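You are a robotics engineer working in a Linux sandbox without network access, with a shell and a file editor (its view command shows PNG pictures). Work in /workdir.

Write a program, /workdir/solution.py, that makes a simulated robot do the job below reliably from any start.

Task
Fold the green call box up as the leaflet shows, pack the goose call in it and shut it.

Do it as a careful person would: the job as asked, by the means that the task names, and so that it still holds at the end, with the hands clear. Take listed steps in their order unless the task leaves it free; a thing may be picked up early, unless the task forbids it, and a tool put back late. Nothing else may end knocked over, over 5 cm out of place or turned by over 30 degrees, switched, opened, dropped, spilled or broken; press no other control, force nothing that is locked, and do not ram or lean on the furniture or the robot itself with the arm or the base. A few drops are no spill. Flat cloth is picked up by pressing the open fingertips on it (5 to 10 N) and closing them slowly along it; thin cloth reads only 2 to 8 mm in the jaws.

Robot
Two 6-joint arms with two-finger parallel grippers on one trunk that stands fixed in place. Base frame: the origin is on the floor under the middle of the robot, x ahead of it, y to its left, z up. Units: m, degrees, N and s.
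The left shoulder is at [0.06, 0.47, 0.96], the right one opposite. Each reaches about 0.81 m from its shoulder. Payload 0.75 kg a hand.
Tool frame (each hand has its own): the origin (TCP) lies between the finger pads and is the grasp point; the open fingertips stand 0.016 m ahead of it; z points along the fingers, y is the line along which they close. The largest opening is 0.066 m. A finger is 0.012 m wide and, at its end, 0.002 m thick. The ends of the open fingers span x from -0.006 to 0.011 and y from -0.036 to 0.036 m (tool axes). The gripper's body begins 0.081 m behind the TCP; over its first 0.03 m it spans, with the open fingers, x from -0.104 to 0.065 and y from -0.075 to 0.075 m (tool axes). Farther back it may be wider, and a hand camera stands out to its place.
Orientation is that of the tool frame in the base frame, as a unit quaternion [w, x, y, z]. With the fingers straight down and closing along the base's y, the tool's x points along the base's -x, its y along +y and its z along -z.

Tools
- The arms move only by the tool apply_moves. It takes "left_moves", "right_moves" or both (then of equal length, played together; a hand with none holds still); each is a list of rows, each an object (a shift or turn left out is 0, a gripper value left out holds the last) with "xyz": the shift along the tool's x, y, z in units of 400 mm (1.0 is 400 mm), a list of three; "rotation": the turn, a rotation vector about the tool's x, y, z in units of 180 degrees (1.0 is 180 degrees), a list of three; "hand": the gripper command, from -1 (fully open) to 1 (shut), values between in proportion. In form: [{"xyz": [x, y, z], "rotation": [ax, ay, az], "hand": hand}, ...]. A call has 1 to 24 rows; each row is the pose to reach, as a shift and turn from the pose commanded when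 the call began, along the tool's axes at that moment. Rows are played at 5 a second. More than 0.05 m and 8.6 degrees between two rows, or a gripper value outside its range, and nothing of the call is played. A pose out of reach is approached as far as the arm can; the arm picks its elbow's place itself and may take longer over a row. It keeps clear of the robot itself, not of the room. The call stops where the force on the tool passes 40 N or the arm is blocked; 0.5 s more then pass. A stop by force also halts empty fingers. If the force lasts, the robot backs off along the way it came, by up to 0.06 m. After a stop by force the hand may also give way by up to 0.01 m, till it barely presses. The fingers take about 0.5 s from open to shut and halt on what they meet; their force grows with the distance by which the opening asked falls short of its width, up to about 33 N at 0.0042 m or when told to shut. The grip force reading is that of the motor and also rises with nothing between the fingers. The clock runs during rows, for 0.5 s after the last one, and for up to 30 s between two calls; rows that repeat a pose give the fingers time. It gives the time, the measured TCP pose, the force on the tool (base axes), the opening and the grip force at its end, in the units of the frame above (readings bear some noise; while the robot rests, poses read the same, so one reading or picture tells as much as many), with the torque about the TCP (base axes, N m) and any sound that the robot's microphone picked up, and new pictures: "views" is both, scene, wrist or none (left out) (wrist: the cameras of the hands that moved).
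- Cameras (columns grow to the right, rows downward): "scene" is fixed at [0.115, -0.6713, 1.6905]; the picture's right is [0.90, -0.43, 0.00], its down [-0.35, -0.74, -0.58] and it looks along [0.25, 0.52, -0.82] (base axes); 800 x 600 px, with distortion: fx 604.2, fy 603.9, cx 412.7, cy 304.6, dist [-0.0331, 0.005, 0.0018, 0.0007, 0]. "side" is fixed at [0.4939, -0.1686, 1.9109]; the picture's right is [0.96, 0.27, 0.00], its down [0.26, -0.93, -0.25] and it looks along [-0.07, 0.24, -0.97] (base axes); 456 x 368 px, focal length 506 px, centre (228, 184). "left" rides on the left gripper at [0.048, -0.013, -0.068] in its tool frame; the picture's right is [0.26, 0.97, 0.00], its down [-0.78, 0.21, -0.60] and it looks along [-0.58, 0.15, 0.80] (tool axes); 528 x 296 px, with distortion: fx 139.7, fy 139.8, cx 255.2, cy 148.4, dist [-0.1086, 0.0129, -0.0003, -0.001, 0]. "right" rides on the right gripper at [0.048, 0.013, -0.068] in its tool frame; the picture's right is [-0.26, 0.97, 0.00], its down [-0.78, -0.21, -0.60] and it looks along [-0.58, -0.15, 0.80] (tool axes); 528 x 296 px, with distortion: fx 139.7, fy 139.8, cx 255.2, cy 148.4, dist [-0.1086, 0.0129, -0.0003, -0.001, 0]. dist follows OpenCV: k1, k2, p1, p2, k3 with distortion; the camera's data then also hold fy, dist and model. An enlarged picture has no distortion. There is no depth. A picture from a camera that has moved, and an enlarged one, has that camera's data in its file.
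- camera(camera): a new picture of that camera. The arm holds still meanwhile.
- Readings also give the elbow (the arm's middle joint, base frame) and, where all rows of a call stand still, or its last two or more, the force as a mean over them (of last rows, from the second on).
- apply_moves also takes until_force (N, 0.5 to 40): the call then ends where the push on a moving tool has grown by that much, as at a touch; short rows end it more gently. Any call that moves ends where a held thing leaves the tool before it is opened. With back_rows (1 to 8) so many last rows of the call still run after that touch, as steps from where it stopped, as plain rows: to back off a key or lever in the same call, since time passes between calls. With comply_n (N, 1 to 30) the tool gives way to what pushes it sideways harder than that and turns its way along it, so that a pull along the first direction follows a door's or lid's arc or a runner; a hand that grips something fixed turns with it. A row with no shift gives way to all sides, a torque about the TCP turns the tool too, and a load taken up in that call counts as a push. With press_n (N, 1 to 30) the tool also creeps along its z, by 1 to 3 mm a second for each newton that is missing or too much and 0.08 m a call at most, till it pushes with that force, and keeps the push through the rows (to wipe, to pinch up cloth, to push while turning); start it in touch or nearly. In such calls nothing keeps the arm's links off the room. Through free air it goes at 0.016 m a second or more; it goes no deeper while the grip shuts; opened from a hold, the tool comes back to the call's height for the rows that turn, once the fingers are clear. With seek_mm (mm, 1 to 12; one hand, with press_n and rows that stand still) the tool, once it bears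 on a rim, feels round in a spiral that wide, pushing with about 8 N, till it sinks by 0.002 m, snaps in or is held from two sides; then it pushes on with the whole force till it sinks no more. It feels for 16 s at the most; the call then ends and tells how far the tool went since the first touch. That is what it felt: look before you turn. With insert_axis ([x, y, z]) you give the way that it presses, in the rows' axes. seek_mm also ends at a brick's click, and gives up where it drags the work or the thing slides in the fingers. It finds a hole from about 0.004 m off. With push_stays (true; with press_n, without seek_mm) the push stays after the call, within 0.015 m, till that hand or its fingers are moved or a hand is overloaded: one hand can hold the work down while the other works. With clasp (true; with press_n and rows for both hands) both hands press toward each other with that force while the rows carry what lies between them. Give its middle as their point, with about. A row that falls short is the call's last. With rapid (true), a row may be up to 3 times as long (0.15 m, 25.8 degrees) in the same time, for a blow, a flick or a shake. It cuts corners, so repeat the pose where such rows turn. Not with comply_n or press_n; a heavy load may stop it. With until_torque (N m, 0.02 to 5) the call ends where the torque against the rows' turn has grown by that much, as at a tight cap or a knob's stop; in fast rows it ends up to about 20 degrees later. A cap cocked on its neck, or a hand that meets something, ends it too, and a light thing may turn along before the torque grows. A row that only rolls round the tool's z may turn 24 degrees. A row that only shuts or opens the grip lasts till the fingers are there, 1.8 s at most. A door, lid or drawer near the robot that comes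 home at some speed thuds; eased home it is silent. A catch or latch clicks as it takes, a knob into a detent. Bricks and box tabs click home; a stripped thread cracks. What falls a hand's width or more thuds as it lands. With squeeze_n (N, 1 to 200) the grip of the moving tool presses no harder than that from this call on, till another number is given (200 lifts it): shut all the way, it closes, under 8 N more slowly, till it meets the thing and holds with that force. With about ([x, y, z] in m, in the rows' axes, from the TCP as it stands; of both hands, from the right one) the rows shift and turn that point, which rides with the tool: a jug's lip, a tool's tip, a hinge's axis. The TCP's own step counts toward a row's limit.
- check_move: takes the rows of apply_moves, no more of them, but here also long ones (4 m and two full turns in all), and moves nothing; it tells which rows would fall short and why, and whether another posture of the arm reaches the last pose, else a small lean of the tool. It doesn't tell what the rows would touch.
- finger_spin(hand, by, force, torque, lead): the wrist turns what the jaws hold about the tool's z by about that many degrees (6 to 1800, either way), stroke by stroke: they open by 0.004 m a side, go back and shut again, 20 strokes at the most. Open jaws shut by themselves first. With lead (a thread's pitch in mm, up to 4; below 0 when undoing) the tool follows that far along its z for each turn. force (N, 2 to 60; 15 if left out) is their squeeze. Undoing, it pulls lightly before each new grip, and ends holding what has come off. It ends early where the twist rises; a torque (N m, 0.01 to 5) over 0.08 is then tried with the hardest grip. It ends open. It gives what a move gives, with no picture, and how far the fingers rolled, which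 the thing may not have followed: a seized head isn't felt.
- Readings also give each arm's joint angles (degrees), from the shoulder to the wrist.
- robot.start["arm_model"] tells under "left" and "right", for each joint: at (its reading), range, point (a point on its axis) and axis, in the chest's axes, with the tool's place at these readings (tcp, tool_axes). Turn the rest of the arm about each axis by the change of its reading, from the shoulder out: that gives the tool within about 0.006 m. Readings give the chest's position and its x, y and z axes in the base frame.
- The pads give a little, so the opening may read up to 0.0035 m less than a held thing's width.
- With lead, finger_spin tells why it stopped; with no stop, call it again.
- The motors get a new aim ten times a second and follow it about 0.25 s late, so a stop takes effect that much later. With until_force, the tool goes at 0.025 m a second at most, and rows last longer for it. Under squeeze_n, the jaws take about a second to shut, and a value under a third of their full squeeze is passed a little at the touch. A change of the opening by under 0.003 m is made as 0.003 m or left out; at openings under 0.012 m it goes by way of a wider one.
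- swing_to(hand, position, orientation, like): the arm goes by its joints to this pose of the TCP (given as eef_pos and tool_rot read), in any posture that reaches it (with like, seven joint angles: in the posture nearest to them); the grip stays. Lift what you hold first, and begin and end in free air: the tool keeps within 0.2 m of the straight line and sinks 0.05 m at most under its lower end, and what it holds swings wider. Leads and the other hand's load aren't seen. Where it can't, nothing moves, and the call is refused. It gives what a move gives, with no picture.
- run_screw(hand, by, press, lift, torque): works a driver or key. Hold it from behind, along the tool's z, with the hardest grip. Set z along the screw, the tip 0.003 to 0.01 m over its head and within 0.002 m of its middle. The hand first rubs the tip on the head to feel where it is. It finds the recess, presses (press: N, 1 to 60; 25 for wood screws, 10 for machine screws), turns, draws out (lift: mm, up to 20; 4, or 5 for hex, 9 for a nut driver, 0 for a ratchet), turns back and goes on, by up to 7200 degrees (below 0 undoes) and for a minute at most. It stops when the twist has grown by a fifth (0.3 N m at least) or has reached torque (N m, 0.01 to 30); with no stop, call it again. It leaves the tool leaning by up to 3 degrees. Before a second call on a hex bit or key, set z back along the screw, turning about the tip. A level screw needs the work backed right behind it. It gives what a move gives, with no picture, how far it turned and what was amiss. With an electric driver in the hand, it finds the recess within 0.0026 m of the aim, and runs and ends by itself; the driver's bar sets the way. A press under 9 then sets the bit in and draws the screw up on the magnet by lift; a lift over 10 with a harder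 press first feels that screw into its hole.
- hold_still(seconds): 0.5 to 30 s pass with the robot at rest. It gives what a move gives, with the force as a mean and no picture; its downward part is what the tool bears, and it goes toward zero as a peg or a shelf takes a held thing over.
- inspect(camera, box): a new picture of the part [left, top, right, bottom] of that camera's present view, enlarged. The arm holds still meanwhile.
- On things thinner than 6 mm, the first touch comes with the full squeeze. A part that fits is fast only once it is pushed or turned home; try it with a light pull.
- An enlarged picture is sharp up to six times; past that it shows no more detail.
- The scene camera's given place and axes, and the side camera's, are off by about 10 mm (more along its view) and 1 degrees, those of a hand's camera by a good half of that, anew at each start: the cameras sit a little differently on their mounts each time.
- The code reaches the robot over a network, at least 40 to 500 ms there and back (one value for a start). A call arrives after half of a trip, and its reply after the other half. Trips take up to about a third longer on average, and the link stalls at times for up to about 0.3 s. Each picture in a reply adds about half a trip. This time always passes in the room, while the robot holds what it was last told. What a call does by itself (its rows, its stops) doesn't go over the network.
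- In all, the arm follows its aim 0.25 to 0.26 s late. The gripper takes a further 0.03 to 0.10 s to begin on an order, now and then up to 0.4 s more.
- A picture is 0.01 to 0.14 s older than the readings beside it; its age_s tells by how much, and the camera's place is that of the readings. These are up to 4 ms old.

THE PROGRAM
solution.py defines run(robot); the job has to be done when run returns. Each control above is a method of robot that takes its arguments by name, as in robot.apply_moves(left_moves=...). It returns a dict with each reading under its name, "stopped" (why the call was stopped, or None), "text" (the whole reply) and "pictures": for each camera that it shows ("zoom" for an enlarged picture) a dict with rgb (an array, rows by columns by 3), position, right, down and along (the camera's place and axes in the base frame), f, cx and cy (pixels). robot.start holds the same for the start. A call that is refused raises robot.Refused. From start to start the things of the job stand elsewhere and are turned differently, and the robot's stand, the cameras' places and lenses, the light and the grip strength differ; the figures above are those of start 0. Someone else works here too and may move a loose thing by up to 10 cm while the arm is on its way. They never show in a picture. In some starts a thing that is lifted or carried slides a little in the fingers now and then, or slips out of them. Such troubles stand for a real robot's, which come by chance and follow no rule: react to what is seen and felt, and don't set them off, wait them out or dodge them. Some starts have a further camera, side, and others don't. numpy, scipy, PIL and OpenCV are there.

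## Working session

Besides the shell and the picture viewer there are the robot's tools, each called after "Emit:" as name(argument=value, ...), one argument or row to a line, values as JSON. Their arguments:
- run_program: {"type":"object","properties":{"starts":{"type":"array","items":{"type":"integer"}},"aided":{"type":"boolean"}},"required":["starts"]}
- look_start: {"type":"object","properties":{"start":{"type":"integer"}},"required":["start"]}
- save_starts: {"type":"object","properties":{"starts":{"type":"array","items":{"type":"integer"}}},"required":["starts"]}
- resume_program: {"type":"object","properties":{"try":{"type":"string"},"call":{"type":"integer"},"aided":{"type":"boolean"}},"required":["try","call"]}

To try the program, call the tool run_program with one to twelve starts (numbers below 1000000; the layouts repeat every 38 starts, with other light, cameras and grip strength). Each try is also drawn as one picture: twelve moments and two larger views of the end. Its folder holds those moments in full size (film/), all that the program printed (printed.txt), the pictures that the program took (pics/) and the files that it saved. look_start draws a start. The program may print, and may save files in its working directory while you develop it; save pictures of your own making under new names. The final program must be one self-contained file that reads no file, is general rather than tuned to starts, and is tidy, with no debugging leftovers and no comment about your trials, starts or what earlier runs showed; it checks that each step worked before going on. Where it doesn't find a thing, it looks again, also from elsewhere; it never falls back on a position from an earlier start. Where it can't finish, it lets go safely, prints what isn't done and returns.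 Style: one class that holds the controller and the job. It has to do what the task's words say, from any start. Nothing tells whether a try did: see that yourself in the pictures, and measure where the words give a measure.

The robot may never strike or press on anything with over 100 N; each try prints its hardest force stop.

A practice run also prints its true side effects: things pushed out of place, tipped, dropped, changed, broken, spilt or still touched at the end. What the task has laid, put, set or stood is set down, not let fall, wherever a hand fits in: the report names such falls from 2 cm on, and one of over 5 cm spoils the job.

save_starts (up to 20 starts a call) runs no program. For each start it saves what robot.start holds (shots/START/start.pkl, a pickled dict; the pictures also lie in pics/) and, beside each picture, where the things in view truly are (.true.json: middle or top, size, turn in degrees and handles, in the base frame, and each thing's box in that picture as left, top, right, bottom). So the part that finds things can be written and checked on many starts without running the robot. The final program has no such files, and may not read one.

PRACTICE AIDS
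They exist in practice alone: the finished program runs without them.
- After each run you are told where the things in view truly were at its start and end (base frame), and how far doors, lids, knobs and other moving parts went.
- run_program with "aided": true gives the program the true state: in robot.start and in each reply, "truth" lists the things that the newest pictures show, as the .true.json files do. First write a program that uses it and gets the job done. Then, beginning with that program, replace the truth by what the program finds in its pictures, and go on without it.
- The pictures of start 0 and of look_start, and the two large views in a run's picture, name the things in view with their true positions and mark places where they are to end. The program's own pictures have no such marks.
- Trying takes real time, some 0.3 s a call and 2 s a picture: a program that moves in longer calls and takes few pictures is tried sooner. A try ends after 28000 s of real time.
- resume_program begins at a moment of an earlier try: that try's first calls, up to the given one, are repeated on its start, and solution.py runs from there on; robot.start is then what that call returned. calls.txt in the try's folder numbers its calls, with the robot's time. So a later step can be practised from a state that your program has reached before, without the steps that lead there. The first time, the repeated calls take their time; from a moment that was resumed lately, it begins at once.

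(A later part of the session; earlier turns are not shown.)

```bash
cd /workdir && cat src/e_fold.py src/f_sides.py
```

```text
    # ---------------------------------------------------------------- turning the flat blank

    def pin(self, hand, origin, yaw, place, height, push=(0, 0, 0)):
        """The shut fingertips over a place of the blank, when that lies at this origin and yaw."""
        p = origin + rz(yaw) @ [*place, height]
        R = ry(np.clip((340 - p[0]) / 10, -15, 10)) @ rx(-18 * SIDE[hand]) @ DOWN
        return Pose(p - R @ [2.5, 0, 16], R, 0.0, np.asarray(push, float))

    def drag(self, origin, yaw):
        """Slide the blank toward an origin and yaw under one fingertip of each hand, as far as one stroke goes."""
        def extent(angle):
            return (OUTLINE @ rz(angle)[0, :2]).max()

        limit = max(560, self.origin[0] + extent(self.yaw) - 20)
        path = [(self.origin, self.yaw)]
        for t in np.linspace(0, 1, 21)[1:]:
            o, a = self.origin + t * (origin - self.origin), self.yaw + t * (yaw - self.yaw)
            path.append((np.r_[max(min(o[0], limit - extent(a)), min(path[-1][0][0] + 15, 270)), o[1:]], a))

        def strokes(hand, place):
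            for i, (o, a) in enumerate(path):
                pose = self.pin(hand, o, a, place, 3)
                wrist = pose.p - WRIST * pose.R[:, 2] - SHOULDER[hand]
                if pose.p[0] < DECK or not 250 < np.linalg.norm(wrist) < 575:
                    return i
            return len(path)

        def merit(pair):
            count = min(reach[h][place] for h, place in zip(HANDS, pair))
            apart = [rz(a)[:2, :2] @ np.subtract(*pair) for _, a in path[:count]]
            count = next((i for i, d in enumerate(apart) if d[1] < 60 or np.hypot(*d) < 220), count)
            return count, np.hypot(*np.subtract(*pair))

        reach = {h: {place: strokes(h, place) for place in PINS} for h in HANDS}
        pair = max(((a, b) for a in PINS for b in PINS), key=merit)
        path, places = path[:merit(pair)[0]], dict(zip(HANDS, pair))
        if len(path) < 2:
            raise Trouble('the blank lies where the hands cannot turn it')
        self.travel(**{h: self.pin(h, *path[0], places[h], 70) for h in HANDS})
        self.move(**{h: [self.pin(h, *path[0], places[h], 12)] for h in HANDS})
        routes = {}
        for h in HANDS:
            track = [self.pin(h, *stage, places[h], 3, (0, 0, -8)) for stage in path]
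            routes[h] = [blend(self.goal[h], track[0], 0.7), track[0], track[0]]
            for a, b in zip(track, track[1:]):
                routes[h].append(b._replace(push=b.push + 3.5 * unit(b.p - a.p + 1e-9)))
            routes[h] += [track[-1], self.pin(h, *path[-1], places[h], 15), self.pin(h, *path[-1], places[h], 80)]
        self.move(step=25, **routes)
        self.expect(*path[-1])

    # ---------------------------------------------------------------- the front and back walls

    def blade(self, end, point, gap, lean=45, push=(0, 0, 0)):
        """The lower fingertip of the hand that works at this end of the box, leaning away from it."""
        return self.tip('left' if end == BACK else 'right', point, aim(-90 * end, 0, lean * end), gap, 1, push)

    def hold_base(self, end, height=6, force=0):
        """Both fingertips of the hand that works at this end, spread over the base."""
        return self.tip('left' if end == BACK else 'right', (15 * end, -22 * end, height), aim(0, 0, 35 * end), 60,
                        push=(0, 0, -force))

    def pry(self, end, length, v, top, force, clear):
        """Raise the edge at one end of the flat blank by friction alone, until a crease takes a set.

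        The fingertip is too blunt to slide under, and it jams on the table. So it is set down beside the edge, and
        the soft waist joint swings it against the edge while it is slowly eased off the table.
        """
        hand, other = ('left', 'right') if end == BACK else ('right', 'left')
        at = self.blade(end, on_wall(end, length, 0, v) + [0, 0, 0.4], 36, 15)
        lever, inward = np.cross([0, 0, 1], at.p - SHOULDER[hand]), rz(self.yaw) @ [-end, 0, 0]

        def swung(short, up, push=0, down=0):
            R = rz(-np.degrees(short / (lever @ inward)))
            return Pose(SHOULDER[hand] + R @ (at.p - SHOULDER[hand]) + [0, 0, up], R @ at.R, at.gap,
                        push * unit(lever * (lever @ inward)) - [0, 0, down])

        def raised(angle):
            up, normal = along(end, angle)
            place = on_wall(end, length - angle * (length - WALL) / 800, angle, v) + 0.4 * normal
            push = force - angle * (length - WALL) / 1300
            return self.blade(end, place, 36, 15 - 0.3 * angle, normal * moment(angle) / length - push * up)

        self.travel(**{hand: swung(15, 60), other: self.hold_base(-end, 60)})
        self.move(step=20, **{hand: [swung(clear, 7)], other: [self.hold_base(-end, 15)]})
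        self.move(step=2, **{hand: [swung(clear, 0, 0, 3)], other: [self.hold_base(-end, force=min(force, 12))]})
        heights = [3, 4, 5.5, 7, *np.linspace(9, length * np.radians(top), 16)]
        first, *rest = [raised(np.degrees(height / length)) for height in heights]
        route = [blend(swung(clear, 0, 2, 3), swung(0, 0, 3, 3), t) for t in (0.3, 0.6)]
        self.move(step=12, **{hand: route + [blend(swung(0, 0, 3, 3), first, t) for t in np.linspace(0, 1, 20)]})
        self.move(step=12, **{hand: rest})
        self.move(step=12, **{hand: [raised(top / 2)._replace(push=np.zeros(3)), swung(22, length * sind(top / 2))]})
        self.move(**{hand: [swung(30, 90)], other: [self.hold_base(-end, 12), self.hold_base(-end, 90)]})

    def loosen(self):
        """Give the front wall and the lid enough of a set for a finger to get under them."""
        for clear in (5, 7, 4, 9, 5, 7, 4, 9, 0):
            points = folded(self.box)[0]
            front, flap = (points[OWNER == list(PANELS).index(name), 2].max() - TABLE < 12 for name in ('front', 'flap'))
            if not (front or flap):
                return
            if clear and front:
                self.pry(FRONT, WALL - 0.5, 32, 44, 15, clear)
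            elif clear:
                self.pry(BACK, WALL + LID + FLAP, 0, 35, 8, clear)
            self.look(front=25, back=6, lid=12, flap=6)
        raise Trouble('no fingertip gets under the blank')

    def bend(self, end, angle, radius, gap=0, lean=50, v=22, share=1.0):
        return self.blade(end, on_wall(end, radius, angle, -end * v), gap, lean,
                          along(end, angle)[1] * share * moment(angle) / radius)

    def fold_front(self):
        self.travel(right=self.blade(FRONT, (-135, 22, 70), 50, 50), left=self.hold_base(BACK, 70))
        self.move(step=20, right=[self.blade(FRONT, (-125, 22, 14), 50, 50)], left=[self.hold_base(BACK, 15)])
        self.move(step=4, right=[self.blade(FRONT, (u, 22, 5), 50, 50) for u in (-118, -102)],
                  left=[self.hold_base(BACK, force=10)])
        self.move(step=10, right=[self.blade(FRONT, on_wall(FRONT, WALL, a, 22) + [9, 0, -7.5], 55 - a / 3, 55 - a / 3,
                                             along(FRONT, a)[1] * moment(a) / WALL) for a in (23, 31)])
        for angles in ((40, 50, 60), (70, 80, 90), (100, 110, 120), (128, 134, 140)):
            self.move(right=[self.bend(FRONT, a, 44, 25, min(40 + a / 10, 52)) for a in angles])
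        self.move(right=[self.bend(FRONT, 140, 44, 0, 52)], left=[self.hold_base(BACK, 12), self.shifted('left', (60, 0, 90))])

    def fold_back(self):
        def lid(a):
            up, inward = along(BACK, 1.66 * a)
            return self.blade(BACK, on_wall(BACK, WALL, a) + 92 * up, OPEN, 45, inward * moment(a) / 150)

        self.travel(left=self.blade(BACK, (285, 0, 70), OPEN))
        self.move(step=15, left=[self.blade(BACK, (285, 0, 14), OPEN)])
        self.move(step=6, left=[self.blade(BACK, (u, 0, 5), OPEN) for u in (278, 252)])
        self.move(left=[self.blade(BACK, (238, 0, 60), OPEN), lid(25)], step=15)
        self.move(left=[lid(a) for a in range(32, 65, 8)], step=15)
        self.move(left=[lid(a) for a in (52, 40, 30)] + [self.blade(BACK, (235, 0, 150), OPEN),
                        self.blade(BACK, (240, -22, 100), 0, 50), self.blade(BACK, (235, -22, 25), 0, 50)], step=25)
        self.mark('lid')
        self.move(left=[self.blade(BACK, (110, -22, 25), 0, 50)], step=15)
        self.move(left=[self.bend(BACK, a, 53) for a in (*range(50, 125, 10), 128, 135, 142)])
        self.mark('both')
        self.wait(30)
        angles = range(135, 60, -10)
        self.move(left=[self.bend(BACK, a, 53, share=max(0, a - 90) / 60) for a in angles],
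                  right=[self.bend(FRONT, a, 44, 0, 52, share=max(0, a - 90) / 60) for a in angles])
        self.move(left=[self.shifted('left', (60, 0, 20))], right=[self.shifted('right', (-40, 0, 40))])
        self.box.update({'front': 88, 'back': 83, 'lid': -15, **{h + ear: a for h in HANDS for ear, a in ((' front ear', -13), (' back ear', -4))}})

    # ---------------------------------------------------------------- the ears and the side walls

    def pinch(self, height, gap, v=30):
        """The right hand astride the front wall."""
        return self.tip('right', (-51.5, v, height), aim(90), gap)

    def turn_box(self, origin, yaw):
        """Take the box by its front wall and slide it to a new place."""
        self.travel(right=self.pinch(100, 44))
        self.move(step=15, right=[self.pinch(28, 44), self.pinch(28, 0), self.pinch(28, 0)])
        (first, start), route = (self.origin, self.yaw), []
        for t in np.linspace(0, 1, 17)[1:]:
            self.expect(first + t**2 * (origin - first), start + t * (yaw - start))
            route.append(self.pinch(28, 0))
        self.move(right=route)
        self.move(step=15, right=[self.pinch(28, 0), self.pinch(28, 30), self.pinch(100, 30)])

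    def press_base(self, hand, v=15):
        """Hold the box down with the shut fingertips on its base."""
        def stick(height, force=0):
            return self.tip(hand, (-5, v, height), aim(180, 5, -5), push=(0, 0, -force))

        self.travel(**{hand: stick(110)})
        self.move(step=25, **{hand: [stick(14)]})
        self.move(step=4, **{hand: [stick(3, 12)]})

    def fold_ear(self, hand, end):
        def stick(angle, share=1.0, clear=0):
            up, inward = np.array([-end * sind(angle), cosd(angle), 0]), np.array([-end * cosd(angle), -sind(angle), 0])
            R = rz(end * 14 * max(0, angle - 60) / 95) @ aim(-90, 52)
            return self.tip(hand, [end * 53, 95, 15] + 32 * up - (3.5 + clear) * inward, R,
                            push=inward * share * 0.28 * moment(max(angle, 0)) / 32)

        start = stick(-25, clear=26)
        self.move(**{hand: [start._replace(p=start.p + rz(self.yaw) @ [0, 45 * SIDE[hand], 10]), start]})
        for angles in ((0, 20, 40, 60), (80, 100, 120), (135, 147, 156)):
            self.move(step=8, **{hand: [stick(a) for a in angles]})
        self.wait(10)
        self.move(step=8, **{hand: [stick(a, max(0, a - 90) / 70) for a in (140, 120, 100, 80)]})
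        self.move(**{hand: [self.shifted(hand, (0, 75, 12))]})

    def fold_ears(self, hand):
        self.travel(**{hand: self.tip(hand, (70, 190, 80), aim(-90, 52))})
        self.press_base(OTHER[hand])
        for end in (BACK, FRONT):
            self.fold_ear(hand, end)
        self.box.update({'front': 72, 'back': 69, hand + ' front ear': 103, hand + ' back ear': 96})
        self.move(**{hand: [self.shifted(hand, (0, 0, 90))], OTHER[hand]: [self.shifted(OTHER[hand], (0, 0, 110))]})

    def on_ear(self, hand, u, w, force=0, v=76):
        """The shut fingers laid across the top of the back ear: pressing there brings the back wall upright."""
        return self.tip(hand, (u, v, w), aim(0, 62), push=(0, 0, -force))

    def grip_front(self, hand, height, gap, force=0, tilt=0, v=40, lean=22):
        """A hand astride the front wall, out of the other hand's way; `tilt` raises the box's far side."""
        edge = np.array([0, 98.3, 0])
        return self.tip(hand, edge + rx(-tilt) @ ([-51.5, v, height] - edge), aim(90, lean + tilt), gap,
                        push=(0, 0, -force))

    def roll_side(self, hand):
        """Raise the outer wall and roll the inner wall over the ears: one finger backs the one, one leads the other."""
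        other = OTHER[hand]

        def finger(point, lean, gap=0, push=(0, 0, 0)):
            return self.tip(hand, np.add(point, (3, 0, 0)), rx(-lean) @ aim(back=min(lean, 30) / 3 - 25), gap, -1, push)

        def lead(*stages):
            return {hand: [finger(on_inner_wall(outer, inner, radius), lean, gap, 2 * across(inner)[1])
                           for outer, inner, radius, lean, gap in stages]}

        def astride(height, gap, force=0):
            return self.tip(hand, (5, 95, height), aim(back=-25), gap, push=(0, 0, -force))

        def let_go():
            self.move(step=15, **{other: [self.grip_front(other, w, g) for w, g in ((33, 0), (33, 30), (100, 30))]})

        self.travel(**{hand: aside(hand), other: self.grip_front(other, 100, 50)})
        self.move(step=15, **{other: [self.grip_front(other, 33, g) for g in (50, 0, 0)]})
        self.expect((400, 0), -11 * SIDE[hand])
        self.move(step=10, turn=3, **{other: [self.grip_front(other, 35, 0)]})
        self.travel(**{hand: finger((0, 265, 70), 47)})
        self.move(step=15, turn=3, **{other: [self.grip_front(other, 33, 0, 2, 13)], hand: [finger((0, 255, 18), 47)]})
        self.move(step=15, **{hand: [finger((0, 205, 18), 47)]})
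        self.move(turn=3, **{other: [self.grip_front(other, 33, 0), self.grip_front(other, 33, 0, 10)]})
        self.move(step=12, **lead((22, 30, 38, 50, 0), (35, 48, 38, 50, 0), (52, 75, 38, 50, 30), (65, 98, 38, 52, 62)))
        self.move(step=12, **lead((78, 118, 39, 54, 63), (90, 135, 40, 54, 63), (90, 165, 42, 35, 57)))
        if hand == 'left':
            let_go()
            self.travel(**{other: self.on_ear(other, -10, 110, v=125)})
            self.move(**{other: [self.on_ear(other, 24, 72)]})
            self.move(step=4, **{other: [self.on_ear(other, 18, 59, 4), self.on_ear(other, 11, 50, 5)]})
        for stages in (((90, 185, 42, 22, 52), (90, 200, 42, 11, 47)), ((90, 225, 42, 0, 37),), ((90, 245, 42, 0, 26),)):
            self.move(step=12, **lead(*stages))
        self.box.update({'front': 89, 'back': 89, hand + ' top': 94, hand + ' inner': 86,
                         **{hand + name: 90 for name in (' outer', ' front ear', ' back ear')}})
        self.mark('rolled' + hand)
        self.sounds = []
        for squeeze in (8, 11, 14, 18, 22, 27):
            self.move(**{hand: [astride(30, 0)] * 3}, squeeze_n=squeeze)
            self.move(step=2, **{hand: [astride(27, 0, squeeze / 2), astride(18, 0, squeeze)]})
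            say('RES', squeeze, self.sounds[-2:], [self.T['green call box %s %s' % (hand, n)]['now'] for n in ('wall top', 'inner wall')], self.reply[hand + '_gripper_force'])
            if 'click' in self.sounds:
                break
            self.move(**{hand: [astride(18, 14), astride(30, 14)]})
        self.move(step=15, **{hand: [astride(20, 30), astride(100, 30)]}, squeeze_n=200)
        if hand == 'left':
            self.move(**{other: [self.on_ear(other, 10, 70), self.on_ear(other, -10, 110, v=125)]})
        self.move(**{hand: [self.on_ear(hand, -5, 110, v=82), self.on_ear(hand, -5, 74, v=82)]})
        self.move(step=3, **{hand: [self.on_ear(hand, -5, 65, 8, 82)] * 2})
        self.move(**{hand: [self.on_ear(hand, -5, 110, v=110)]})
        if hand == 'right':
            let_go()
```

```bash
cd /workdir && cat src/g_lid.py dev/s8.py dev/hook.py dev/mk.py dev/sum.sh
```

```text
    # ---------------------------------------------------------------- the call and the lid

    def find_call(self, near=None):
        """The call's centre and heading: looked for close by if its place is about known, else over the whole table."""
        gazes = [((430, -220), 0, 12, -10, 270), ((430, -80), 0, 25, -15, 270), ((480, -200), 90, 0, -25, 300),
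                 ((380, 60), 0, 40, 0, 270), ((380, -330), 0, -10, -10, 270)]
        for gaze in ([] if near is None else [(near, 0, 15, -15, 190)]) + gazes:
            pose = self.gaze('right', *gaze)
            if inverse('right', pose.p, pose.R) is not None:
                self.travel(right=pose)
                misfit, *call = min(calls_in(self.view('right')), default=[99], key=lambda found: found[0])
                if misfit < 22:
                    return call
        raise Trouble('the goose call is not to be seen')

    def over_call(self, centre, heading, lean, height, gap):
        """The right hand astride the call, leaning along it."""
        R = rz(heading) @ ry(lean) @ DOWN
        return Pose(centre + [0, 0, 5 + height] - 2.5 * R[:, 0], R, float(gap), np.zeros(3))

    def grasp_for(self, *places):
        """How to turn and lean the hand so that it can hold the call at each of these centres and headings."""
        def cost(turn, lean):
            poses = [self.over_call(centre, heading + turn, lean, w, 0) for centre, heading in places for w in (0, 90)]
            if max(np.linalg.norm(pose.p - WRIST * pose.R[:, 2] - SHOULDER['right']) for pose in poses) > 590:
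                return np.inf
            rolls = np.array([inverse('right', pose.p, pose.R)[5] for pose in poses])
            return 10 * abs(lean) + np.abs(rolls).max() if np.ptp(rolls) < 190 and np.abs(rolls).max() < 165 else np.inf

        best = min(((turn, lean) for turn in (0, 180) for lean in range(-40, 41, 8)), key=lambda grasp: cost(*grasp))
        return best if cost(*best) < np.inf else None

    def take_call(self, centre, heading, lean):
        """Check from just above that the call still lies there, and grip it; its place if that worked."""
        for _ in range(3):
            hover = self.over_call(centre, heading, lean, 90, OPEN)
            self.travel(right=hover._replace(p=hover.p + 25 * hover.R[:, 0] * [1, 1, 0]))
            found = [call for misfit, *call in calls_in(self.view('right')) if misfit < 30]
            seen, seen_heading = min(found, default=(np.zeros(3), 0), key=lambda call: np.linalg.norm(call[0] - centre))
            moved, turned = np.linalg.norm(seen - centre), wrap(seen_heading - heading, 180)
            if moved > 40 or abs(turned) > 20:
                return None
            centre, heading = seen, heading + turned
            if moved < 12:
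                break
        self.move(step=15, right=[self.over_call(centre, heading, lean, *stage) for stage in
                                  ((50, OPEN), (0, OPEN), (0, OPEN), (0, 0), (0, 0))])
        return (centre, heading) if 22 < self.gap('right') < 38 else None

    def release_call(self):
        route = [self.shifted('right', (0, 0, w), OPEN) for w in (1, 1, 90)]
        self.move(step=20, right=route)

    def park_call(self):
        """Lay the call aside, where neither the card nor the hands will come."""
        centre = None
        for _ in range(6):
            centre, heading = self.find_call(centre)
            if centre[0] - 66 * abs(cosd(heading)) > 545:
                return
            for turn in sorted(wrap(np.array([90, -90]) - heading), key=abs):
                grasp = self.grasp_for((centre, heading), (PARK, heading + turn))
                if grasp:
                    break
            else:
                raise Trouble('the goose call is out of reach')
            heading, lean = heading + grasp[0], grasp[1]
            held = self.take_call(centre, heading, lean)
            if held:
                middle = np.r_[min(500, (centre[0] + PARK[0]) / 2), (centre[1:] + PARK[1:]) / 2]
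                route = [(*held, 14), (middle, heading + turn / 2, 14), (PARK, heading + turn, 14)]
                if self.move(step=30, right=[self.over_call(p, a, lean, w, 0) for p, a, w in route]):
                    self.move(step=5, right=[self.over_call(PARK, heading + turn, lean, 0, 0)] * 2)
                centre = self.pose('right').p
            self.release_call()
        raise Trouble('the goose call could not be laid aside')

    def pack_call(self):
        def held(u, height, gap=0, v=0):
            return self.tip('right', (u, v, 19 + height), aim(-90, 0, -20), gap, depth=12)

        if not (self.travel(right=held(-50, 75, v=210)) and self.move(step=30, right=[held(-35, 75), held(0, 55), held(6, 15)])):
            return False
        self.move(step=4, right=[held(6, 2), held(6, 2)])
        self.move(step=20, right=[held(6, 2, 40), held(6, 2, 40), held(-5, 50, 40), held(-50, 110, 40), held(-70, 120, 40, 200)])
        return True

    def hold_front(self, hand, origin, yaw, v=40, lean=22):
        self.travel(**{hand: self.grip_front(hand, 100, 50, v=v, lean=lean)})
        self.move(step=15, **{hand: [self.grip_front(hand, 33, g, v=v, lean=lean) for g in (50, 0, 0)]})
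        self.expect(origin, yaw)
        self.move(step=10, turn=3, **{hand: [self.grip_front(hand, w, 0, f, v=v, lean=lean) for w, f in ((35, 0), (33, 10))]})

    def leave(self, hand):
        self.move(step=15, **{hand: [self.shifted(hand, (0, 0, 0)), self.shifted(hand, (0, 0, 0), 30),
                                     self.shifted(hand, (-5, 0, 70), 30)]})
        self.travel(**{hand: aside(hand)})

    def by_lid(self, lid, gap=0, force=0, v=72):
        """The right hand astride the lid, from the side."""
        return self.tip('right', on_lid(lid, 60 + (v - 72) / 4, 0, v), aim(-90, 68, -lid), gap, push=(0, 0, -force))

    def by_flap(self, lid, flap, gap=0, force=0, radius=28):
        """The left hand astride the tuck flap."""
        place = on_lid(lid, LID, 0, 25) + radius * along(BACK, 90 + lid + flap)[0]
        return self.tip('left', place, aim(-90, 15, -lid - flap), gap, push=(0, 0, -force))

    def hold_lid(self):
        """Pinch the lid past its flat wing, and press the box onto the table by it."""
        self.travel(right=self.by_lid(-15, OPEN, v=165))
        self.move(step=20, right=[self.by_lid(-15, OPEN), self.by_lid(AJAR, 20), self.by_lid(AJAR), self.by_lid(AJAR)])
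        self.move(right=[self.by_lid(AJAR, force=8)])

    def bend_flap(self):
        """Pinch the tuck flap, bend it past square and keep hold of it where it springs back to."""
        def turn(*stages):
            self.move(left=[self.by_flap(lid, flap) for lid, flap in stages],
                      right=[self.by_lid(lid, force=8) for lid, _ in stages])

        self.travel(left=self.by_flap(AJAR, 20, OPEN, radius=90))
        self.move(step=20, left=[self.by_flap(AJAR, 10, OPEN, radius=60), self.by_flap(AJAR, 0, OPEN)] + [self.by_flap(AJAR, 0)] * 2)
        turn((-12, 20), (-16, 40), (-20, 60))
        turn((-23, 80), (-26, 100), (-26, 118))
        turn((-22, 100), (-15, 80), (AJAR, 65))
        self.box['flap'] = 60
        self.move(left=[self.by_flap(AJAR, 65, force=8)])

    def fold_wing(self, hand):
        """Fold a wing round onto the lid and pinch it there, so that it springs back no further than square."""
        def finger(angle, gap, clear, radius=36):
            place = on_lid(AJAR, 55, radius * sind(angle) - clear * cosd(angle), 86.9 + radius * cosd(angle) + clear * sind(angle))
            return self.tip(hand, place, aim(-90, 68, -AJAR), gap, -1)

        self.travel(**{hand: finger(0, 50, 20, 85)})
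        self.move(step=15, **{hand: [finger(0, 50, 20)]})
        for stages in (((0, 50, 4), (20, 50, 4), (40, 50, 4), (60, 50, 3)), ((80, 50, 2), (100, 48, 2), (115, 42, 2)),
                       ((130, 32, 1.5), (145, 24, 1.5), (160, 16, 1.5))):
            self.move(step=10, **{hand: [finger(*stage) for stage in stages]})
        self.wait(6)
        self.box[hand + ' wing'] = 95
        self.move(step=15, **{hand: [finger(140, 40, 3), finger(110, 50, 3), finger(80, 50, 6), finger(30, 50, 10, 90)]})

    def fold_lid(self):
        self.hold_front('left', (355, 20), 0)
        self.hold_lid()
        self.leave('left')
        self.mark('held')
        self.fold_wing('left')
        self.mark('wingL')
        self.move(left=[self.shifted('left', (-20, 40, 120))])
        self.bend_flap()
        self.mark('flap')
        self.move(step=20, right=[self.by_lid(AJAR), self.by_lid(AJAR, 40), self.by_lid(AJAR, 50, v=165)])
        self.fold_wing('right')
        self.move(step=20, left=[self.by_flap(AJAR, 65), self.by_flap(AJAR, 65, 30), self.by_flap(AJAR, 65, 30, radius=85)])
        self.travel(left=aside('left'))

    def shut_lid(self):
        """Draw the lid down by its flap, squeeze the two together, lead the flap in and press the lid home."""
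        def on_top(lid, flap, back, gap, force=0):
            return self.tip('left', on_flap(lid, flap, 36) + [0, 10, 0], aim(-90, 12, back), gap, -1, (0, 0, -force))

        def tent(lid, flap, down_lid):
            span = on_lid(lid, LID - down_lid, -1.5) - on_flap(lid, flap, 36)
            return on_top(lid, flap, -np.degrees(np.arctan2(span[2], span[0])), np.linalg.norm(span), 3)

        def press(lid, back, gap, force):
            return self.tip('left', on_lid(lid, 66, -1.5, 10), aim(-90, 12, back), gap, 1, (0, 0, -force))

        start = on_top(-15, 55, 5, OPEN)
        self.travel(left=start._replace(p=start.p + rz(self.yaw) @ [-25, 30, 35]), right=self.on_ear('right', 0, 85, v=130))
        self.move(step=20, left=[start], right=[self.on_ear('right', 0, 72, v=96)])
        self.move(step=3, right=[self.on_ear('right', 0, 65, 14, 96)])
        self.steer('left', [on_top(0, 70, 12, 50, 3), tent(15, 80, 16), tent(30, 92, 25), tent(42, 108, 30), tent(52, 116, 30),
                            tent(60, 116, 31), tent(68, 112, 32), press(69, -22, 52, 4), press(75, -10, OPEN, 6),
                            press(84, -6, OPEN, 8), press(93, -3, OPEN, 11)])
        self.wait(10)
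        self.box.update(lid=91, flap=88)
        self.move(step=10, left=[self.shifted('left', (0, 0, 10)), self.shifted('left', (0, 0, 60))],
                  right=[self.shifted('right', (0, 0, 10)), self.shifted('right', (0, 40, 40))])
        self.travel(**{h: aside(h) for h in HANDS})
        self.wait(20)
def run(robot):
    global FMIN; FMIN=16
    c=Dev(robot)
    def look(**k):
        a=BoxPacker.look(c,**k)
        if DRY:
            if 'flap' in k and 'front' in k and c.box['back']<20: c.box.update(**({'lid':8} if c.box['front']>5 else {'front':18}))
            return a
        seen=dict(c.box); c.true_box(); true=dict(c.box); c.box=seen if a else true
        d={n:seen[n]-true[n] for n in seen}
        say('  look %.2f'%a,fmt([d['x'],d['y'],wrap(d['yaw'])],1),{n:(round(seen[n]),round(true[n]),round(c.sure[n])) for n in list(PANELS)[1:] if abs(d[n])>5})
        if a and np.hypot(d['x'],d['y'])>8: say('  LOOK WRONG'); c.box=true
        return a
    Dev.look=lambda s,**k:look(**k)
    def cal():
        for h in HANDS: c.take_over(h)
        c.calibrate(); say('offset',*[fmt(c.offset[h],2) for h in HANDS]); c.off()
    def turn():
        for i in range(6):
            look()
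            if abs(c.yaw-95)<6 and np.hypot(c.box['x']-335,c.box['y']-50)<25: break
            c.drag(np.array([335,50,740.]),95)
    def ears(h): c.fold_ears(h); look(front=15,back=15,**{h+'_front_ear':40,h+'_back_ear':40})
    def side(h): c.roll_side(h); look(front=15,back=15,**{h+'_outer':40,h+'_top':40,h+'_inner':40})
    def pack():
        centre=PARK
        for i in range(5):
            centre,heading=c.find_call(centre); turn,lean=c.grasp_for((centre,heading))
            held=c.take_call(centre,heading+turn,lean)
            if held and c.move(step=25,right=[c.over_call(*held,lean,75,0)]) and c.pack_call(): break
            centre=c.pose('right').p; c.release_call()
        look(lid=10)
    steps=[('cal',cal),('parked',c.park_call),('turned',turn),('loose',c.loosen),('front',c.fold_front),
      ('walls',lambda:(c.fold_back(),look(front=20,back=20,lid=20,flap=10))),('faced',lambda:(c.turn_box(np.array([385,0,740.]),0),look())),
      ('earsL',lambda:ears('left')),('earsR',lambda:ears('right')),('sideL',lambda:side('left')),('sideR',lambda:side('right')),
      ('wings',lambda:(c.fold_lid(),look(lid=15,flap=25,left_wing=30,right_wing=30))),
      ('packed',pack),('shut',lambda:(c.shut_lid(),look(lid=20)))]
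    names=[None]+[n for n,_ in steps]
    try:
        for n,f in steps[names.index(MARK):]:
            f(); c.mark(n)
            if n==UNTIL: break
    finally: c.done()

# ------------------------------------------------------------------ development harness
import pickle, time, base64, zlib
_out=open('out.txt','w')
def say(*a): print(*a,file=_out,flush=True)
def fmt(v,k=0): return '['+' '.join('%.*f'%(k,x) for x in v)+']'
SHORT={'front wall':'F','back wall':'B','lid':'Lid','tuck flap':'T'}
for _a in('left','right'):
    for _n,_k in(('front ear','fe'),('back ear','be'),('outer wall','o'),('wall top','t'),('inner wall','i'),('lid wing','w')): SHORT[_a+' '+_n]=_a[0].upper()+_k
def truth_of(r): return {t['name']:t for t in r.get('truth',[])}
class Dev(BoxPacker):
    SKIP=('robot','reply','log','marks','shown','pics','rows')
    def __init__(s,robot):
        super().__init__(robot); s.n=0; s.rows={}; s.pics=[]; s.T={}; s.fing={}; s.log=[]; s.marks={}; s.shown={}; s.cams={k:{a:(b if a!='rgb' else b.shape) for a,b in v.items()} for k,v in robot.start.get('pictures',{}).items()}
        global STATE,MARK; STATE=MARK=None
        if STATES and (DRY or robot.start['time']>5): _,MARK,STATE=min(STATES,key=lambda e:0 if DRY else np.abs(np.array(e[0])-s.key()).sum())
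        if STATE: s.__dict__.update(pickle.loads(zlib.decompress(base64.b64decode(STATE)))); s.goal={h:Pose(*g) for h,g in s.goal.items()}
    def key(s): return [*s.reply['left_eef_pos'],*s.reply['right_eef_pos'],s.reply['time']/1000]
    def mark(s,name):
        d={k:v for k,v in s.__dict__.items() if k not in s.SKIP}; d['goal']={h:tuple(g) for h,g in s.goal.items()}
        s.marks[name]=(s.n,pickle.dumps(d),s.key()); pickle.dump(s.marks,open('marks.pkl','wb')); say('==',name,'call',s.n,'t=%.0f'%s.reply['time'])
    def local(s,h):
        P=s.pose(h); return rz(s.yaw).T@(P.p+P.R@[2.5,s.fing.get(h,0)*s.goal[h].gap/2,16]-s.origin)*[1,SIDE[h],1]
    def call(s,name,**k):
        r=super().call(name,**k); s.n+=1
        s.log.append((s.n,name,{a:b for a,b in k.items() if not a.endswith('moves')},{a:b for a,b in r.items() if a!='pictures'},dict(s.command),{h:tuple(g) for h,g in s.goal.items()},dict(offset=dict(s.offset),box=dict(s.box),moves={a:b for a,b in k.items() if a.endswith('moves')},where=[f.name for f in __import__('traceback').extract_stack()][-8:])))
        s.T.update(truth_of(r))
        if name=='camera' and not DRY: s.pics.append(dict(n=s.n,camera=k['camera'],picture=r['pictures'][k['camera']],q={h:s.joints(h) for h in HANDS},offset=dict(s.offset),mount=dict(s.mount),box=dict(s.box),truth=dict(s.T),after=list(s.marks)[-1:] ))
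        if name in('apply_moves','hold_still','swing_to'):
            o='#%d'%s.n
            for h in HANDS:
                if h+'_moves' in k:
                    P=s.pose(h); g=s.goal[h]; e=rz(s.yaw).T@(P.p-g.p)*[1,SIDE[h],1]
                    o+=' %s%s e%s'%(h[0].upper(),fmt(s.local(h)),fmt(e))
                    if g.gap<12: o+=' g%.1f'%s.gap(h)
                    if np.linalg.norm(r[h+'_wrist_force'])>FMIN: o+=' F'+fmt(rz(s.yaw).T@r[h+'_wrist_force']*[1,SIDE[h],1])
            T=truth_of(r); now={SHORT[n[15:]]:round(t['now']) for n,t in sorted(T.items()) if 'now' in t}
            b=T.get('green call box')
            if b: now['box']=(*[round(1000*x) for x in b['centre']],round(b['yaw']+90))+((b['tilt'],) if b['tilt'] else ())
            b=T.get('goose call')
            if b: now['call']=(*[round(1000*x) for x in b['centre']],round(b['yaw']))+((b['tilt'],) if b['tilt'] else ())
            o+=' |'+''.join(' %s=%s'%(a,str(v).replace(' ','')) for a,v in now.items() if s.shown.get(a,0)!=v); s.shown.update(now)
            extra=[l[:110] for l in r['text'].split('\n') if l and not l.startswith(('time','left','right','chest','stops so far'))]
            say(o,*[l[:170] for l in extra])
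        return r
    def tip(s,hand,point,R,gap=0.,finger=0,*a,**k):
        s.fing[hand]=finger*SIDE[hand]; return super().tip(hand,point,R,gap,finger,*a,**k)
    def true_box(s):
        b=s.T['green call box']; s.expect(1000*np.array(b['centre']),b['yaw']+90); s.box.update({n[15:].replace('wall top','top').replace(' wall','').replace('lid wing','wing').replace('tuck ',''):t['now'] for n,t in s.T.items() if 'now' in t})
    def off(s):
        b=s.T.get('green call box')
        if b and not DRY: say('  seen-true',fmt([s.box['x']-1000*b['centre'][0],s.box['y']-1000*b['centre'][1],wrap(s.yaw-b['yaw']-90)],1))
    def snap(s,cam='scene',size=520,at=(0,0,50)):
        if DRY: return
        c=s.cams[cam]; d=(s.origin+at)/1000-c['position']; z=d@c['along']
        u=c['cx']+c['f']*(d@c['right'])/z; v=c['cy']+c['f']*(d@c['down'])/z; w=c['f']*size/z/2000
        H,W=c['rgb'][:2]; hh=w*H/W; u=np.clip(u,w,W-w); v=np.clip(v,hh,H-hh)
        return s.call('inspect',camera=cam,box=[int(u-w),int(v-hh),int(u+w),int(v+hh)])
    def done(s): pickle.dump(s.log,open('log.pkl','wb')); pickle.dump(s.pics,open('pics.pkl','wb'))
DRY=False; FMIN=20
import os,sys,pickle,base64,zlib,glob
# mk.py exp.py [run:mark ...]: solution.py = src + harness + experiment
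src=''.join(open(f).read() for f in sorted(glob.glob('src/*.py')) if 'z_' not in f)+open('dev/hook.py').read()
states=[]
for a in sys.argv[2:]:
    run,mark=a.split(':'); run=sorted(glob.glob('runs/'+run+'*'))[0]; n,d=pickle.load(open(run+'/marks.pkl','rb'))[mark][:2]
    m=pickle.load(open(run+'/marks.pkl','rb'))[mark]
    if len(m)>2: key=m[2]
    else:
        r=[l[3] for l in pickle.load(open(run+'/log.pkl','rb')) if l[0]<=n and 'left_eef_pos' in l[3]][-1]; key=[*r['left_eef_pos'],*r['right_eef_pos'],r['time']/1000]
    states.append((list(map(float,key)),mark,base64.b64encode(zlib.compress(d)).decode())); print('resume',run[5:],'call',n)
src+='STATES=%r\nUNTIL=%r\n'%(states,os.environ.get('U'))
open('solution.py','w').write(src+open('dev/'+sys.argv[1]).read())
#!/bin/bash
# one line per step of each run of a batch
for r in runs/$1*; do echo "$r"; python3 - $r <<'P'
import sys,re
st={};line=[];shown={}
for l in open(sys.argv[1]+'/out.txt'):
    if l.startswith('#'):
        for k,v in re.findall(r' (\w+)=(\S+)',l.split('|',1)[1]): st[k]=v
        n=l.split()[0]
        if 'stopped' in l: line.append(n+('SLIP' if 'left the tool' in l else 'stop'))
        if 'heard' in l: line.append(n+l.split('heard:')[1].split()[0])
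        if 'out of reach' in l: line.append(n+'reach')
    elif l.startswith('=='):
        d=' '.join('%s=%s'%(k,v) for k,v in st.items() if shown.get(k,'0')!=v and (k in('box','call') or abs(int(v)-int(shown.get(k,0)))>3)); shown.update({k:v for k,v in st.items() if ' %s='%k in ' '+d})
        w=l.split(); print(' ',w[1],w[3],d,*line); line=[]
    elif l.startswith('  look'):
        m=re.match(r'  look (\S+) (\[.*?\]) (.*)',l); big={k:v for k,v in eval(m[3]).items() if abs(v[0]-v[1])>(22 if 'ear' in k else 9)}
        if float(m[1])<.9 or big: line.append('look%s%s'%(m[1],str(big).replace(' ','') if big else ''))
    elif not l.startswith(('offset','  seen')): line.append(l.strip()[:100])
print('  END',' '.join('%s=%s'%(k,v) for k,v in st.items() if shown.get(k,'0')!=v and (k in('box','call') or abs(int(v)-int(shown.get(k,0)))>3)),*line)
P
grep -h "Trouble\|Error\|not done" $r/printed.txt | tail -1; done
```

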